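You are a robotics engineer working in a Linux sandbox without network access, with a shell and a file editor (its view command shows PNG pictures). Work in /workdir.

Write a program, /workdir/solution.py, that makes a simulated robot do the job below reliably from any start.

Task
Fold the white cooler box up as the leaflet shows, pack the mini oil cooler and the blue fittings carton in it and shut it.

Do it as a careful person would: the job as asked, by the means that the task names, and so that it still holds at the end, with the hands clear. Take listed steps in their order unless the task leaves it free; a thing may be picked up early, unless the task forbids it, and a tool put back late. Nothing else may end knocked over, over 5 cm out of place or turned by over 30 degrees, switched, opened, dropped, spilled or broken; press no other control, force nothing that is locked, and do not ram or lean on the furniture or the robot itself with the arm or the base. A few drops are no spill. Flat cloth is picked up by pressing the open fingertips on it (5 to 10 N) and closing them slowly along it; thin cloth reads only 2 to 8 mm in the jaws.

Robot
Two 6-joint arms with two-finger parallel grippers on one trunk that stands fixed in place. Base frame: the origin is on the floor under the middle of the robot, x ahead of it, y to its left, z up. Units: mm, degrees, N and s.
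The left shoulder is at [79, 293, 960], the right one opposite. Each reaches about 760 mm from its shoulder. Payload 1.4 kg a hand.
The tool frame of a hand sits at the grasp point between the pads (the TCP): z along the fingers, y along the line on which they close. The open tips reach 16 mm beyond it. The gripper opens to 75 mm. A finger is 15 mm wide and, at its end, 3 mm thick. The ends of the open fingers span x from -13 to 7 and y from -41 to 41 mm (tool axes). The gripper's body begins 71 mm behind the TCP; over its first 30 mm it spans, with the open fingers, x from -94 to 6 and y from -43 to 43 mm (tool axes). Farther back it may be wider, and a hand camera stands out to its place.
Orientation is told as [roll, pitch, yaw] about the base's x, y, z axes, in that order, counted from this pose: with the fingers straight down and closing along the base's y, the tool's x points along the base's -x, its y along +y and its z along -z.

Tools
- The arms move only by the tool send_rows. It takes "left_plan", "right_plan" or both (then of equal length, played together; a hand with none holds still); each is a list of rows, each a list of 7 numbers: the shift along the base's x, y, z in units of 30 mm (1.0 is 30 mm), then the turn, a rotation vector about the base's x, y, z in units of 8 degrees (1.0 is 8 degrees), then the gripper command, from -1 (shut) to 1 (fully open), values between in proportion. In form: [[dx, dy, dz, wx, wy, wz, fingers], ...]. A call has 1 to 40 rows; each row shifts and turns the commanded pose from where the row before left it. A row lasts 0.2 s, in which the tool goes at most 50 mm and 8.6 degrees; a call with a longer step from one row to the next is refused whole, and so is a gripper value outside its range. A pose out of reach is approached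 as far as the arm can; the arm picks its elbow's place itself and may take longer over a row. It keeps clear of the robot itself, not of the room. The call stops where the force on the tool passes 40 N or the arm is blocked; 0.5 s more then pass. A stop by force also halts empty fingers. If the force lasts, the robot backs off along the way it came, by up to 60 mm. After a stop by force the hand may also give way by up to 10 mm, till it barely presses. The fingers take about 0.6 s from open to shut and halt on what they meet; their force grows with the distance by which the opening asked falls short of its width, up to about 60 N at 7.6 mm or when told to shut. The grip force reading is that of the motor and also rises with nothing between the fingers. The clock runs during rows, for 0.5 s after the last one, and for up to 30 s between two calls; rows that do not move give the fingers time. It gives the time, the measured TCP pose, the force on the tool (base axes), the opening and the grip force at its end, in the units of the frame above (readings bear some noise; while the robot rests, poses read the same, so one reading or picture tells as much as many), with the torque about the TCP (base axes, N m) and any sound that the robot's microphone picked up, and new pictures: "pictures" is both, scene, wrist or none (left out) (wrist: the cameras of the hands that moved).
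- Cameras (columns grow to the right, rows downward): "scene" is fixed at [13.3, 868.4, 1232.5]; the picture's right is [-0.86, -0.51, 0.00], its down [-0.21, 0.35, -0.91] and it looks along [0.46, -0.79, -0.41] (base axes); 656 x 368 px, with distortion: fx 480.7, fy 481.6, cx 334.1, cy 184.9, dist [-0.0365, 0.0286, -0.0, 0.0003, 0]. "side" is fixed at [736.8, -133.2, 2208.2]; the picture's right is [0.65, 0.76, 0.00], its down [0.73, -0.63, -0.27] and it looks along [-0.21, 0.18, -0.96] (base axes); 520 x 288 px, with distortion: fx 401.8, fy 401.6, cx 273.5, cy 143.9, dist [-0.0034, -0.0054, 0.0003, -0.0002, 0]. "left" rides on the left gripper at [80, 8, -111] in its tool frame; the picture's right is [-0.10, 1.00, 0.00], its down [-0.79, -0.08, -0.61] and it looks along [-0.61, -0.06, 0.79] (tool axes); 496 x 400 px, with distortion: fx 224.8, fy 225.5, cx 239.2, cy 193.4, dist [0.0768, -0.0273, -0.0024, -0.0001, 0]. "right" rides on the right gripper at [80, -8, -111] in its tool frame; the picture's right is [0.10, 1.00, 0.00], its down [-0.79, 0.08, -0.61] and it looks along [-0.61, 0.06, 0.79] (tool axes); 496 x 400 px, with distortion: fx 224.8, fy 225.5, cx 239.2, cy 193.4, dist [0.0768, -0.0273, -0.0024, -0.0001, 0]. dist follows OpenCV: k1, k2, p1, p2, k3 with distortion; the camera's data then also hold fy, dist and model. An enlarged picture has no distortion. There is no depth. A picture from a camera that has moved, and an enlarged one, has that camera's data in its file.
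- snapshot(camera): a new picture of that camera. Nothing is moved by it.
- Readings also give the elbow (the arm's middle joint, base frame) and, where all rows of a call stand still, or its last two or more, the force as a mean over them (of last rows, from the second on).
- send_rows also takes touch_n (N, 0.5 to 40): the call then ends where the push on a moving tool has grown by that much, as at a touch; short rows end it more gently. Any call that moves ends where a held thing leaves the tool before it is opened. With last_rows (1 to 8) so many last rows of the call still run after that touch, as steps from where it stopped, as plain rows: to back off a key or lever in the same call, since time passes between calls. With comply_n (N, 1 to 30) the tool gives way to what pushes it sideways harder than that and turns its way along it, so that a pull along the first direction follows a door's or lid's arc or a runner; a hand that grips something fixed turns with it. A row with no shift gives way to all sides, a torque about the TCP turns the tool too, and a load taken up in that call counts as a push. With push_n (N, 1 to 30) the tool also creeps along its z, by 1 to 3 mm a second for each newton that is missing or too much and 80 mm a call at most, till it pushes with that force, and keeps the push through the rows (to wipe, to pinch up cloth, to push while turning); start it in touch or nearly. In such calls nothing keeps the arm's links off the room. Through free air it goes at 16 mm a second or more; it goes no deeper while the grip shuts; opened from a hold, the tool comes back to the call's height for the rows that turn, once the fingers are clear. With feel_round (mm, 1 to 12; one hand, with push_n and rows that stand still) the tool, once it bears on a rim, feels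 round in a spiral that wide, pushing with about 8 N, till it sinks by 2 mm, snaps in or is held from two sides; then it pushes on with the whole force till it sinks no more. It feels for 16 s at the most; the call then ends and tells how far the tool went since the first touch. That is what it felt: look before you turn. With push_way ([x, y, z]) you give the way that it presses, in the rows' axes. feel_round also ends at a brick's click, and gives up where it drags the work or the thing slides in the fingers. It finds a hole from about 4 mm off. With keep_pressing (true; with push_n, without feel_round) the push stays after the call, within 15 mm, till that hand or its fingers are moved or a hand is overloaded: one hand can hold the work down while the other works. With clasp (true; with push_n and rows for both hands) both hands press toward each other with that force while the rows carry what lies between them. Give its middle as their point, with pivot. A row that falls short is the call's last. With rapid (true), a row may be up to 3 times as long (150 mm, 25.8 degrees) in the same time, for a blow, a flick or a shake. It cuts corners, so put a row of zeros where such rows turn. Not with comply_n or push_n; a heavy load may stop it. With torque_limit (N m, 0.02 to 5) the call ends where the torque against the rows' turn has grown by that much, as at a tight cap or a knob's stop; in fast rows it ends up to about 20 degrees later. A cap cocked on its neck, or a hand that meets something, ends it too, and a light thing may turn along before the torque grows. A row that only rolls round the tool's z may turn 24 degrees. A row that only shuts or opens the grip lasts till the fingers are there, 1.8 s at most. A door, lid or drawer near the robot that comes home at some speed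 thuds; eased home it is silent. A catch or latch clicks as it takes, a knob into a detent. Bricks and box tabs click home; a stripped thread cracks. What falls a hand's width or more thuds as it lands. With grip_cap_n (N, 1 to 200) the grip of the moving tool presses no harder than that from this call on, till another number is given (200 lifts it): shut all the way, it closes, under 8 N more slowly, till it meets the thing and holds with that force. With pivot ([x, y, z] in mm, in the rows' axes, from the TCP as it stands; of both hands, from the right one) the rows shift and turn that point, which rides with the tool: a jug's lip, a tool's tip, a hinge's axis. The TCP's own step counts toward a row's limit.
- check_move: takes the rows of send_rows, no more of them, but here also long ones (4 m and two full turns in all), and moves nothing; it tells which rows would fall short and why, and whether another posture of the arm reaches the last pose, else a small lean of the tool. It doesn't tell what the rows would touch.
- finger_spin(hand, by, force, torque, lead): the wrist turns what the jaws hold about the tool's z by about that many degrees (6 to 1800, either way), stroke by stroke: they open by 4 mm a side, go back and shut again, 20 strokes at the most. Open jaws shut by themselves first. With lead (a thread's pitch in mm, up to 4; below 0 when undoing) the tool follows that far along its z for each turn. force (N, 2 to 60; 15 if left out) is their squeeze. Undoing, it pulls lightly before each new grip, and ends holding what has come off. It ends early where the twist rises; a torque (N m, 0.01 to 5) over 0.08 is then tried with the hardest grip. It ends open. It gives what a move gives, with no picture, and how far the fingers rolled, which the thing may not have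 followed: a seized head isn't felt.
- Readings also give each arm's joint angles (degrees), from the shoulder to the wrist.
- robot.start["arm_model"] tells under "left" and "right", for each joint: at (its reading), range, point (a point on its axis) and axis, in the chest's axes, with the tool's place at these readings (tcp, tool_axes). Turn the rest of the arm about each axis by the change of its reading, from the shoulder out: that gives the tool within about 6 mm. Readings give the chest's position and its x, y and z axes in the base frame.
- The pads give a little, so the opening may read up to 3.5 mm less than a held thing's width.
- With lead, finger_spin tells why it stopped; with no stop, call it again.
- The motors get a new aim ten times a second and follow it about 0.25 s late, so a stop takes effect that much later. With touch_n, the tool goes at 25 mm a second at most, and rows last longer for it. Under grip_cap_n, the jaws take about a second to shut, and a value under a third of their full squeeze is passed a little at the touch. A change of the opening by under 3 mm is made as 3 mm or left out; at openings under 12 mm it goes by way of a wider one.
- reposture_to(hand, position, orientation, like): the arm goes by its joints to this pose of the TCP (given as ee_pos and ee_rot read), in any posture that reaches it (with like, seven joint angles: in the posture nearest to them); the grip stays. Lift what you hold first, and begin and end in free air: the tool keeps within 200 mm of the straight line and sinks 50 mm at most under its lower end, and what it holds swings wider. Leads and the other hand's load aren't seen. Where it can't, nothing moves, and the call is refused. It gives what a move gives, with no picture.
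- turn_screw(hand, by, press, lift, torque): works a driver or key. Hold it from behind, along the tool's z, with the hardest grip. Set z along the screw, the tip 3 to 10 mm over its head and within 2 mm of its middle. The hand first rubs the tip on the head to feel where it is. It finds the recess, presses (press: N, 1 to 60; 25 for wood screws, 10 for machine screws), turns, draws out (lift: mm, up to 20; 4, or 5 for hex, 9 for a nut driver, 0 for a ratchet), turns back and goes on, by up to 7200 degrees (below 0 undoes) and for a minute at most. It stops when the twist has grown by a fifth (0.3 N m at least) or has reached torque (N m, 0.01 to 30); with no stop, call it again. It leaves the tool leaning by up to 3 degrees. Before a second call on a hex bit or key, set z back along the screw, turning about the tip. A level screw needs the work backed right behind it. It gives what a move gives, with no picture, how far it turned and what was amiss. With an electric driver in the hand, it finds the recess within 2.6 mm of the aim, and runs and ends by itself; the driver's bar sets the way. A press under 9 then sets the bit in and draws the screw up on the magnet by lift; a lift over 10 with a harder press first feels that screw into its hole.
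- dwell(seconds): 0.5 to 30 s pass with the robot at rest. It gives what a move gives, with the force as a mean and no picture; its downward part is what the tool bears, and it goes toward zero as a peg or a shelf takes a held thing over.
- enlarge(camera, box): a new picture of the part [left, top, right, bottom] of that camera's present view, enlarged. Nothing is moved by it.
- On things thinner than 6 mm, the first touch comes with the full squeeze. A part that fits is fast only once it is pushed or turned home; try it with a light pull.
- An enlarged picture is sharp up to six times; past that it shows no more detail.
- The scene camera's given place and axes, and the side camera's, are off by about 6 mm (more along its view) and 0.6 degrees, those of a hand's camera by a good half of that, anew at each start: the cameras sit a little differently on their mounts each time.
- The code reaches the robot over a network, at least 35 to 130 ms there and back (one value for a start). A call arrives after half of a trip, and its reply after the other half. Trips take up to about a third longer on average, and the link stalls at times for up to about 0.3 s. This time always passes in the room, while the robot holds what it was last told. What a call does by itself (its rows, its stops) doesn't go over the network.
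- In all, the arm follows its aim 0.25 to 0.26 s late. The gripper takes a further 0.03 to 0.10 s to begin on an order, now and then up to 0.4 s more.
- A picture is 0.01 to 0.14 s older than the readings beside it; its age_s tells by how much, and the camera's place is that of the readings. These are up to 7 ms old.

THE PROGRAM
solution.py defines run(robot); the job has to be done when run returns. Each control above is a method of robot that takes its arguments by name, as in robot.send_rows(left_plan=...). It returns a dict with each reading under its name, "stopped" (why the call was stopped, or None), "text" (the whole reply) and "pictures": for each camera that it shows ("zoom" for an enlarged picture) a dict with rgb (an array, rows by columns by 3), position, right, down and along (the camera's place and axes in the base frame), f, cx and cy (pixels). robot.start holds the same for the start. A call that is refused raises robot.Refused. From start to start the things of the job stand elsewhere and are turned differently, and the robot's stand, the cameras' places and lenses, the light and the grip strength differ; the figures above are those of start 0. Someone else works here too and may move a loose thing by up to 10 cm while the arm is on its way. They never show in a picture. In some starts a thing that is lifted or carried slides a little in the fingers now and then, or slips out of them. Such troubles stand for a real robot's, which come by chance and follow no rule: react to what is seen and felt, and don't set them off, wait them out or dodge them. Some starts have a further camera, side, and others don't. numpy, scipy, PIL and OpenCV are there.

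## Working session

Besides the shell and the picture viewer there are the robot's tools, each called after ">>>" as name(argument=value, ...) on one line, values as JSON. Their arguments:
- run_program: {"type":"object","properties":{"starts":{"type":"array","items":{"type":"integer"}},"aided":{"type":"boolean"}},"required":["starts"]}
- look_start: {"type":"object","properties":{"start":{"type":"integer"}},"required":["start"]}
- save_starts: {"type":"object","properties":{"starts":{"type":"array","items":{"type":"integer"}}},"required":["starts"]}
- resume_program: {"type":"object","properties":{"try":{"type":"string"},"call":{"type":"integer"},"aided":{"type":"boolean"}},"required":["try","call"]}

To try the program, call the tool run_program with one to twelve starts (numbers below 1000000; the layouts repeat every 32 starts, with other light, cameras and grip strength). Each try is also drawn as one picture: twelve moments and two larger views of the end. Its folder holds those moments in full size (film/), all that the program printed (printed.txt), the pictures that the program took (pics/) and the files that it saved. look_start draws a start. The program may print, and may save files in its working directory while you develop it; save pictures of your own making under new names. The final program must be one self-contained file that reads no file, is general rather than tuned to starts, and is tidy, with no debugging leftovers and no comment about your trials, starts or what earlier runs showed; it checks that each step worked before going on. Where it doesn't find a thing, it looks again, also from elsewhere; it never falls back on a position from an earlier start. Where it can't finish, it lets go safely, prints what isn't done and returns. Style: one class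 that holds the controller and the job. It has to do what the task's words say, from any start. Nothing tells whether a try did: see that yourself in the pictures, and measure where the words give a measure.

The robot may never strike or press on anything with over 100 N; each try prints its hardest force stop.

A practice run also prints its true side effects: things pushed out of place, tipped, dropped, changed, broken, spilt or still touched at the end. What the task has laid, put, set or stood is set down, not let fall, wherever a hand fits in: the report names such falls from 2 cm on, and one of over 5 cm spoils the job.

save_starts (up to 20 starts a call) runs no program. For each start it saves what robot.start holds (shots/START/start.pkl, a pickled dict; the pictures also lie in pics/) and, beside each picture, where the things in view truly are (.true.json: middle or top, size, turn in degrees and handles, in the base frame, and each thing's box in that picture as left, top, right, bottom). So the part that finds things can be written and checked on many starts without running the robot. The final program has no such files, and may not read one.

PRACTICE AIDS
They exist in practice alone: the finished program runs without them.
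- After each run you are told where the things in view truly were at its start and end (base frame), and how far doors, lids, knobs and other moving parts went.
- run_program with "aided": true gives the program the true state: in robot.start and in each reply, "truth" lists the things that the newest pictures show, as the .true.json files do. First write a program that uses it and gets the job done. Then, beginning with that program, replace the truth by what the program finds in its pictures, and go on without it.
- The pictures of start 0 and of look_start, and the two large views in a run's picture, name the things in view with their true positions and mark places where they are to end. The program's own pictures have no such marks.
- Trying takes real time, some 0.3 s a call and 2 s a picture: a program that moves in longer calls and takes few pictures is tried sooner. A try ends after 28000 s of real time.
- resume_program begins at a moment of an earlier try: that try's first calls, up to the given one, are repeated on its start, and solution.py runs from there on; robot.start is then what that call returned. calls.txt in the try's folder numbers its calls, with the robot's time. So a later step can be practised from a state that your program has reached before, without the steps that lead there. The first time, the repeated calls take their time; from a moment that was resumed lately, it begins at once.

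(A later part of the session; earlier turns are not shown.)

>>> run_program(starts=[3072,3094,3078,3102])

```text
start 3072: the program ran to its end; ended at 950 s after 636 calls; force stops 0; side effects: none; picture: runs/099_start3072/film.png
truly, at the start (base frame, mm): white cooler box middle [494.0, 169.0, 741.0], turned -20.0 degrees; mini oil cooler middle [511.0, -96.0, 753.0], turned -24.0 degrees; white cooler box inside top [494.0, 171.0, 743.0], turned -20.0 degrees; blue fittings carton middle [360.0, -95.0, 753.0], turned -100.0 degrees; white cooler box left side middle [387.0, 209.0, 741.0], turned to 0.0 degrees (shut 90.0, open 0.0); white cooler box left front ear middle [353.0, 118.0, 741.0], turned to -0.0 degrees (shut 90.0, open 0.0); white cooler box left back ear middle [419.0, 296.0, 741.0], turned to 0.0 degrees (shut 90.0, open 0.0); white cooler box front wall middle [461.0, 81.0, 741.0], turned to -0.0 degrees (shut 90.0, open 0.0); white cooler box left lid wing middle [461.0, 380.0, 741.0], turned to 0.0 degrees (shut 90.0, open 0.0); white cooler box back wall middle [526.0, 258.0, 741.0], turned to -0.0 degrees (shut 90.0, open 0.0); white cooler box wall top middle [452.0, 56.0, 741.0], turned to -0.0 degrees (shut 90.0, open 0.0); white cooler box inner wall middle [443.0, 33.0, 741.0], turned to 0.0 degrees (shut 90.0, open 0.0); white cooler box lid middle [557.0, 341.0, 741.0], turned to 0.0 degrees (shut 90.0, open 0.0); white cooler box right side middle [601.0, 130.0, 741.0], turned to 0.0 degrees (shut 90.0, open 0.0); white cooler box right front ear middle [567.0, 39.0, 741.0], turned to -0.0 degrees (shut 90.0, open 0.0); white cooler box right back ear middle [633.0, 218.0, 741.0], turned to 0.0 degrees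 (shut 90.0, open 0.0)
truly, at the end (base frame, mm): white cooler box middle [411.0, 57.0, 741.0], turned 12.0 degrees; mini oil cooler middle [407.0, 86.0, 756.0], turned 11.0 degrees; white cooler box inside top [410.0, 59.0, 743.0], turned 12.0 degrees; blue fittings carton middle [396.0, 24.0, 756.0], turned -169.0 degrees; white cooler box left back ear middle [332.0, 111.0, 764.0], turned to 89.4 degrees (shut 90.0, open 0.0); white cooler box back wall middle [396.0, 128.0, 764.0], turned to 87.7 degrees (shut 90.0, open 0.0); white cooler box lid middle [409.0, 64.0, 783.0], turned to 95.1 degrees (shut 90.0, open 0.0); white cooler box left lid wing middle [326.0, 45.0, 766.0], turned to 95.1 degrees (shut 90.0, open 0.0); white cooler box left side middle [321.0, 39.0, 764.0], turned to 89.6 degrees (shut 90.0, open 0.0); white cooler box right back ear middle [462.0, 137.0, 764.0], turned to 89.6 degrees (shut 90.0, open 0.0); white cooler box left front ear middle [363.0, -23.0, 764.0], turned to 89.6 degrees (shut 90.0, open 0.0); white cooler box wall top middle [424.0, -10.0, 787.0], turned to 84.3 degrees (shut 90.0, open 0.0); white cooler box front wall middle [425.0, -13.0, 764.0], turned to 89.4 degrees (shut 90.0, open 0.0); white cooler box inner wall middle [424.0, -7.0, 765.0], turned to 95.5 degrees (shut 90.0, open 0.0); white cooler box lid flap middle [423.0, -2.0, 762.0], turned to 83.7 degrees (shut 90.0, open 0.0); white cooler box right lid wing middle [494.0, 79.0, 766.0], turned to 94.1 degrees (shut 90.0, open 0.0)
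truly, parts that move: white cooler box left side turns from 90 (shut) to 0 (open) degrees: 0 at the start, 0 to 161.2 on the way, 89.6 at the end; white cooler box left front ear turns from 90 (shut) to 0 (open) degrees: -0 at the start, -73.9 to 151.6 on the way, 89.6 at the end; white cooler box left back ear turns from 90 (shut) to 0 (open) degrees: 0 at the start, -74.4 to 151.2 on the way, 89.4 at the end; white cooler box front wall turns from 90 (shut) to 0 (open) degrees: -0 at the start, -0.9 to 90.6 on the way, 89.4 at the end; white cooler box left lid wing turns from 90 (shut) to 0 (open) degrees: 0 at the start, -0.1 to 162.4 on the way, 95.1 at the end; white cooler box back wall turns from 90 (shut) to 0 (open) degrees: -0 at the start, -0.4 to 90.6 on the way, 87.7 at the end; white cooler box wall top turns from 90 (shut) to 0 (open) degrees: -0 at the start, -0 to 97.6 on the way, 84.3 at the end; white cooler box inner wall turns from 90 (shut) to 0 (open) degrees: 0 at the start, 0 to 106 on the way, 95.5 at the end

start 3094: the program ran to its end; ended at 843 s after 563 calls; force stops 0; side effects: none; picture: runs/099_start3094/film.png
truly, at the start (base frame, mm): white cooler box middle [451.0, 31.0, 741.0], turned -28.0 degrees; mini oil cooler middle [328.0, -224.0, 753.0], turned -91.0 degrees; white cooler box inside top [452.0, 32.0, 743.0], turned -28.0 degrees; blue fittings carton middle [444.0, -234.0, 753.0], turned -139.0 degrees; white cooler box inner wall middle [382.0, -97.0, 741.0], turned to 0.0 degrees (shut 90.0, open 0.0); white cooler box wall top middle [394.0, -75.0, 741.0], turned to -0.0 degrees (shut 90.0, open 0.0); folded blue t-shirt middle [382.0, 566.0, 769.0], turned -89.0 degrees; folded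 blue t-shirt middle [390.0, 557.0, 749.0], turned -91.0 degrees; white cooler box front wall middle [407.0, -52.0, 741.0], turned to -0.0 degrees (shut 90.0, open 0.0); white cooler box right front ear middle [506.0, -108.0, 741.0], turned to -0.0 degrees (shut 90.0, open 0.0); white cooler box left front ear middle [305.0, -1.0, 741.0], turned to -0.0 degrees (shut 90.0, open 0.0); white cooler box left lid wing middle [447.0, 244.0, 741.0], turned to 0.0 degrees (shut 90.0, open 0.0); white cooler box left back ear middle [395.0, 167.0, 741.0], turned to 0.0 degrees (shut 90.0, open 0.0); white cooler box right side middle [552.0, -23.0, 741.0], turned to 0.0 degrees (shut 90.0, open 0.0); white cooler box left side middle [350.0, 85.0, 741.0], turned to 0.0 degrees (shut 90.0, open 0.0); white cooler box lid flap middle [577.0, 267.0, 741.0], turned to 0.0 degrees (shut 90.0, open 0.0)
truly, at the end (base frame, mm): white cooler box middle [408.0, 43.0, 741.0], turned 9.0 degrees; mini oil cooler middle [406.0, 71.0, 756.0], turned -173.0 degrees; white cooler box inside top [408.0, 45.0, 743.0], turned 9.0 degrees; blue fittings carton middle [398.0, 18.0, 756.0], turned -171.0 degrees; white cooler box left back ear middle [331.0, 100.0, 764.0], turned to 89.5 degrees (shut 90.0, open 0.0); white cooler box back wall middle [396.0, 114.0, 764.0], turned to 89.7 degrees (shut 90.0, open 0.0); white cooler box lid middle [407.0, 48.0, 783.0], turned to 93.2 degrees (shut 90.0, open 0.0); white cooler box left lid wing middle [323.0, 33.0, 766.0], turned to 96.5 degrees (shut 90.0, open 0.0); white cooler box left side middle [317.0, 28.0, 764.0], turned to 89.5 degrees (shut 90.0, open 0.0); white cooler box left front ear middle [356.0, -35.0, 764.0], turned to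 89.6 degrees (shut 90.0, open 0.0); white cooler box right back ear middle [462.0, 121.0, 764.0], turned to 89.5 degrees (shut 90.0, open 0.0); white cooler box wall top middle [419.0, -25.0, 787.0], turned to 86.1 degrees (shut 90.0, open 0.0); white cooler box front wall middle [419.0, -28.0, 764.0], turned to 89.4 degrees (shut 90.0, open 0.0); white cooler box inner wall middle [418.0, -21.0, 765.0], turned to 93.0 degrees (shut 90.0, open 0.0); white cooler box lid flap middle [418.0, -17.0, 762.0], turned to 86.9 degrees (shut 90.0, open 0.0); white cooler box right lid wing middle [492.0, 60.0, 766.0], turned to 93.2 degrees (shut 90.0, open 0.0)
truly, parts that move: white cooler box inner wall turns from 90 (shut) to 0 (open) degrees: 0 at the start, 0 to 108.1 on the way, 93 at the end; white cooler box wall top turns from 90 (shut) to 0 (open) degrees: -0 at the start, -0.1 to 97.9 on the way, 86.1 at the end; white cooler box front wall turns from 90 (shut) to 0 (open) degrees: -0 at the start, -0.2 to 90.6 on the way, 89.4 at the end; white cooler box right front ear turns from 90 (shut) to 0 (open) degrees: -0 at the start, -15.8 to 151.7 on the way, 89.6 at the end; white cooler box left front ear turns from 90 (shut) to 0 (open) degrees: -0 at the start, -24.7 to 151.6 on the way, 89.6 at the end; white cooler box left lid wing turns from 90 (shut) to 0 (open) degrees: 0 at the start, 0 to 164.3 on the way, 96.5 at the end; white cooler box left back ear turns from 90 (shut) to 0 (open) degrees: 0 at the start, -25.2 to 151.7 on the way, 89.5 at the end; white cooler box right side turns from 90 (shut) to 0 (open) degrees: 0 at the start, 0 to 143.4 on the way, 89.5 at the end

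start 3078: the program ran to its end; ended at 878 s after 583 calls; force stops 0; side effects: none; picture: runs/099_start3078/film.png
truly, at the start (base frame, mm): white cooler box middle [446.0, 154.0, 741.0], turned -60.0 degrees; mini oil cooler middle [528.0, -81.0, 753.0], turned -8.0 degrees; white cooler box inside top [447.0, 155.0, 743.0], turned -60.0 degrees; blue fittings carton middle [380.0, -93.0, 753.0], turned 128.0 degrees; white cooler box left side middle [388.0, 253.0, 741.0], turned to 0.0 degrees (shut 90.0, open 0.0); white cooler box left front ear middle [305.0, 204.0, 741.0], turned to -0.0 degrees (shut 90.0, open 0.0); white cooler box left back ear middle [469.0, 300.0, 741.0], turned to 0.0 degrees (shut 90.0, open 0.0); white cooler box front wall middle [364.0, 107.0, 741.0], turned to -0.0 degrees (shut 90.0, open 0.0); white cooler box wall top middle [342.0, 94.0, 741.0], turned to -0.0 degrees (shut 90.0, open 0.0); white cooler box back wall middle [527.0, 202.0, 741.0], turned to -0.0 degrees (shut 90.0, open 0.0); white cooler box inner wall middle [320.0, 81.0, 741.0], turned to 0.0 degrees (shut 90.0, open 0.0); white cooler box left lid wing middle [554.0, 338.0, 741.0], turned to 0.0 degrees (shut 90.0, open 0.0); white cooler box right side middle [503.0, 55.0, 741.0], turned to 0.0 degrees (shut 90.0, open 0.0); white cooler box right front ear middle [420.0, 7.0, 741.0], turned to -0.0 degrees (shut 90.0, open 0.0); white cooler box lid middle [604.0, 246.0, 741.0], turned to -0.0 degrees (shut 90.0, open 0.0); white cooler box right back ear middle [584.0, 103.0, 741.0], turned to 0.0 degrees (shut 90.0, open 0.0)
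truly, at the end (base frame, mm): white cooler box middle [404.0, 47.0, 741.0], turned 10.0 degrees; mini oil cooler middle [399.0, 72.0, 756.0], turned 10.0 degrees; white cooler box inside top [404.0, 48.0, 743.0], turned 10.0 degrees; blue fittings carton middle [394.0, 19.0, 756.0], turned -170.0 degrees; white cooler box left back ear middle [327.0, 103.0, 764.0], turned to 89.4 degrees (shut 90.0, open 0.0); white cooler box back wall middle [392.0, 118.0, 764.0], turned to 87.4 degrees (shut 90.0, open 0.0); white cooler box lid middle [403.0, 53.0, 783.0], turned to 95.4 degrees (shut 90.0, open 0.0); white cooler box left lid wing middle [319.0, 37.0, 766.0], turned to 93.3 degrees (shut 90.0, open 0.0); white cooler box left side middle [314.0, 31.0, 764.0], turned to 89.7 degrees (shut 90.0, open 0.0); white cooler box right back ear middle [458.0, 125.0, 764.0], turned to 89.4 degrees (shut 90.0, open 0.0); white cooler box left front ear middle [354.0, -32.0, 764.0], turned to 89.6 degrees (shut 90.0, open 0.0); white cooler box wall top middle [416.0, -21.0, 787.0], turned to 90.5 degrees (shut 90.0, open 0.0); white cooler box front wall middle [416.0, -24.0, 764.0], turned to 89.3 degrees (shut 90.0, open 0.0); white cooler box inner wall middle [415.0, -17.0, 764.0], turned to 88.6 degrees (shut 90.0, open 0.0); white cooler box right lid wing middle [488.0, 66.0, 766.0], turned to 93.0 degrees (shut 90.0, open 0.0); white cooler box lid flap middle [414.0, -13.0, 762.0], turned to 84.1 degrees (shut 90.0, open 0.0)
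truly, parts that move: white cooler box left side turns from 90 (shut) to 0 (open) degrees: 0 at the start, 0 to 146 on the way, 89.7 at the end; white cooler box left front ear turns from 90 (shut) to 0 (open) degrees: -0 at the start, -22.5 to 152 on the way, 89.6 at the end; white cooler box left back ear turns from 90 (shut) to 0 (open) degrees: 0 at the start, -23 to 151.6 on the way, 89.4 at the end; white cooler box front wall turns from 90 (shut) to 0 (open) degrees: -0 at the start, -0.3 to 90.6 on the way, 89.3 at the end; white cooler box wall top turns from 90 (shut) to 0 (open) degrees: -0 at the start, -0 to 97.5 on the way, 90.5 at the end; white cooler box back wall turns from 90 (shut) to 0 (open) degrees: -0 at the start, -0.5 to 90.6 on the way, 87.4 at the end; white cooler box inner wall turns from 90 (shut) to 0 (open) degrees: 0 at the start, 0 to 105 on the way, 88.6 at the end; white cooler box left lid wing turns from 90 (shut) to 0 (open) degrees: 0 at the start, -0.1 to 160.1 on the way, 93.3 at the end

start 3102: the program ran to its end; ended at 970 s after 663 calls; force stops 1, the hardest at 40 N; side effects: none; picture: runs/099_start3102/film.png
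truly, at the start (base frame, mm): white cooler box middle [374.0, 187.0, 741.0], turned -106.0 degrees; mini oil cooler middle [516.0, -92.0, 753.0], turned 124.0 degrees; white cooler box inside top [376.0, 187.0, 743.0], turned -106.0 degrees; blue fittings carton middle [323.0, -25.0, 753.0], turned 125.0 degrees; white cooler box left front ear middle [312.0, 323.0, 741.0], turned to -0.0 degrees (shut 90.0, open 0.0); white cooler box left side middle [405.0, 297.0, 741.0], turned to 0.0 degrees (shut 90.0, open 0.0); white cooler box front wall middle [283.0, 212.0, 741.0], turned to -0.0 degrees (shut 90.0, open 0.0); white cooler box wall top middle [259.0, 219.0, 741.0], turned to -0.0 degrees (shut 90.0, open 0.0); white cooler box inner wall middle [234.0, 226.0, 741.0], turned to 0.0 degrees (shut 90.0, open 0.0); white cooler box left back ear middle [495.0, 272.0, 741.0], turned to 0.0 degrees (shut 90.0, open 0.0); white cooler box back wall middle [465.0, 162.0, 741.0], turned to -0.0 degrees (shut 90.0, open 0.0); white cooler box right front ear middle [250.0, 103.0, 741.0], turned to -0.0 degrees (shut 90.0, open 0.0); white cooler box right side middle [344.0, 77.0, 741.0], turned to 0.0 degrees (shut 90.0, open 0.0); white cooler box right back ear middle [434.0, 52.0, 741.0], turned to 0.0 degrees (shut 90.0, open 0.0); white cooler box left lid wing middle [581.0, 237.0, 741.0], turned to 0.0 degrees (shut 90.0, open 0.0); white cooler box lid middle [551.0, 138.0, 741.0], turned to 0.0 degrees (shut 90.0, open 0.0)
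truly, at the end (base frame, mm): white cooler box middle [414.0, 10.0, 741.0], turned 9.0 degrees; mini oil cooler middle [412.0, 35.0, 756.0], turned -172.0 degrees; white cooler box inside top [414.0, 12.0, 743.0], turned 9.0 degrees; blue fittings carton middle [399.0, -19.0, 756.0], turned 9.0 degrees; white cooler box left back ear middle [338.0, 67.0, 764.0], turned to 89.4 degrees (shut 90.0, open 0.0); white cooler box left front ear middle [364.0, -68.0, 764.0], turned to 89.6 degrees (shut 90.0, open 0.0); white cooler box back wall middle [403.0, 82.0, 764.0], turned to 87.4 degrees (shut 90.0, open 0.0); white cooler box wall top middle [426.0, -57.0, 786.0], turned to 93.3 degrees (shut 90.0, open 0.0); white cooler box lid middle [413.0, 17.0, 783.0], turned to 95.4 degrees (shut 90.0, open 0.0); white cooler box front wall middle [426.0, -61.0, 764.0], turned to 89.4 degrees (shut 90.0, open 0.0); white cooler box inner wall middle [425.0, -54.0, 764.0], turned to 85.8 degrees (shut 90.0, open 0.0); white cooler box left lid wing middle [330.0, 1.0, 766.0], turned to 95.8 degrees (shut 90.0, open 0.0); white cooler box lid flap middle [424.0, -49.0, 762.0], turned to 84.1 degrees (shut 90.0, open 0.0); white cooler box right back ear middle [468.0, 89.0, 764.0], turned to 89.4 degrees (shut 90.0, open 0.0); white cooler box left side middle [324.0, -5.0, 764.0], turned to 89.7 degrees (shut 90.0, open 0.0); white cooler box right front ear middle [488.0, -47.0, 764.0], turned to 89.6 degrees (shut 90.0, open 0.0)
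truly, parts that move: white cooler box left front ear turns from 90 (shut) to 0 (open) degrees: -0 at the start, -20.1 to 152.2 on the way, 89.6 at the end; white cooler box left side turns from 90 (shut) to 0 (open) degrees: 0 at the start, 0 to 145 on the way, 89.7 at the end; white cooler box front wall turns from 90 (shut) to 0 (open) degrees: -0 at the start, -0.3 to 90.6 on the way, 89.4 at the end; white cooler box wall top turns from 90 (shut) to 0 (open) degrees: -0 at the start, -0 to 97.8 on the way, 93.3 at the end; white cooler box inner wall turns from 90 (shut) to 0 (open) degrees: 0 at the start, 0 to 108.7 on the way, 85.8 at the end; white cooler box left back ear turns from 90 (shut) to 0 (open) degrees: 0 at the start, -20.5 to 151.9 on the way, 89.4 at the end; white cooler box back wall turns from 90 (shut) to 0 (open) degrees: -0 at the start, -0.6 to 90.6 on the way, 87.4 at the end; white cooler box right front ear turns from 90 (shut) to 0 (open) degrees: -0 at the start, -76.7 to 151.3 on the way, 89.6 at the end
```

```bash
cd /workdir; cmp solution.py runs/099_start3102/solution.py && echo same; cat runs/099_*/printed.txt | wc -c; python3 - <<'E'
import cv2,numpy as np
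cv2.imwrite('/tmp/end.png',np.vstack([np.hstack([cv2.imread('runs/099_start%d/film.png'%n)[600:1000,:640] for n in r]) for r in((3072,3094),(3078,3102))]))
E
```

```text
same
0
```

View /tmp/end.png

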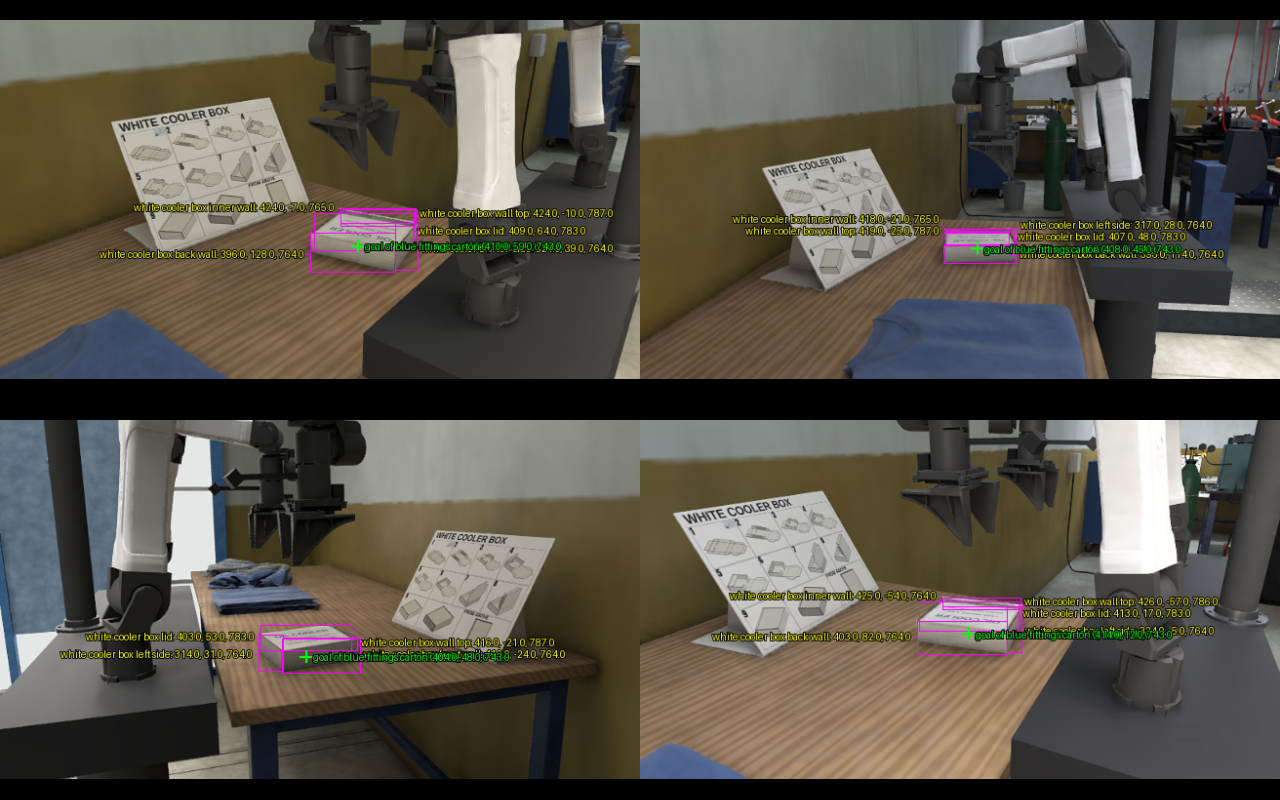

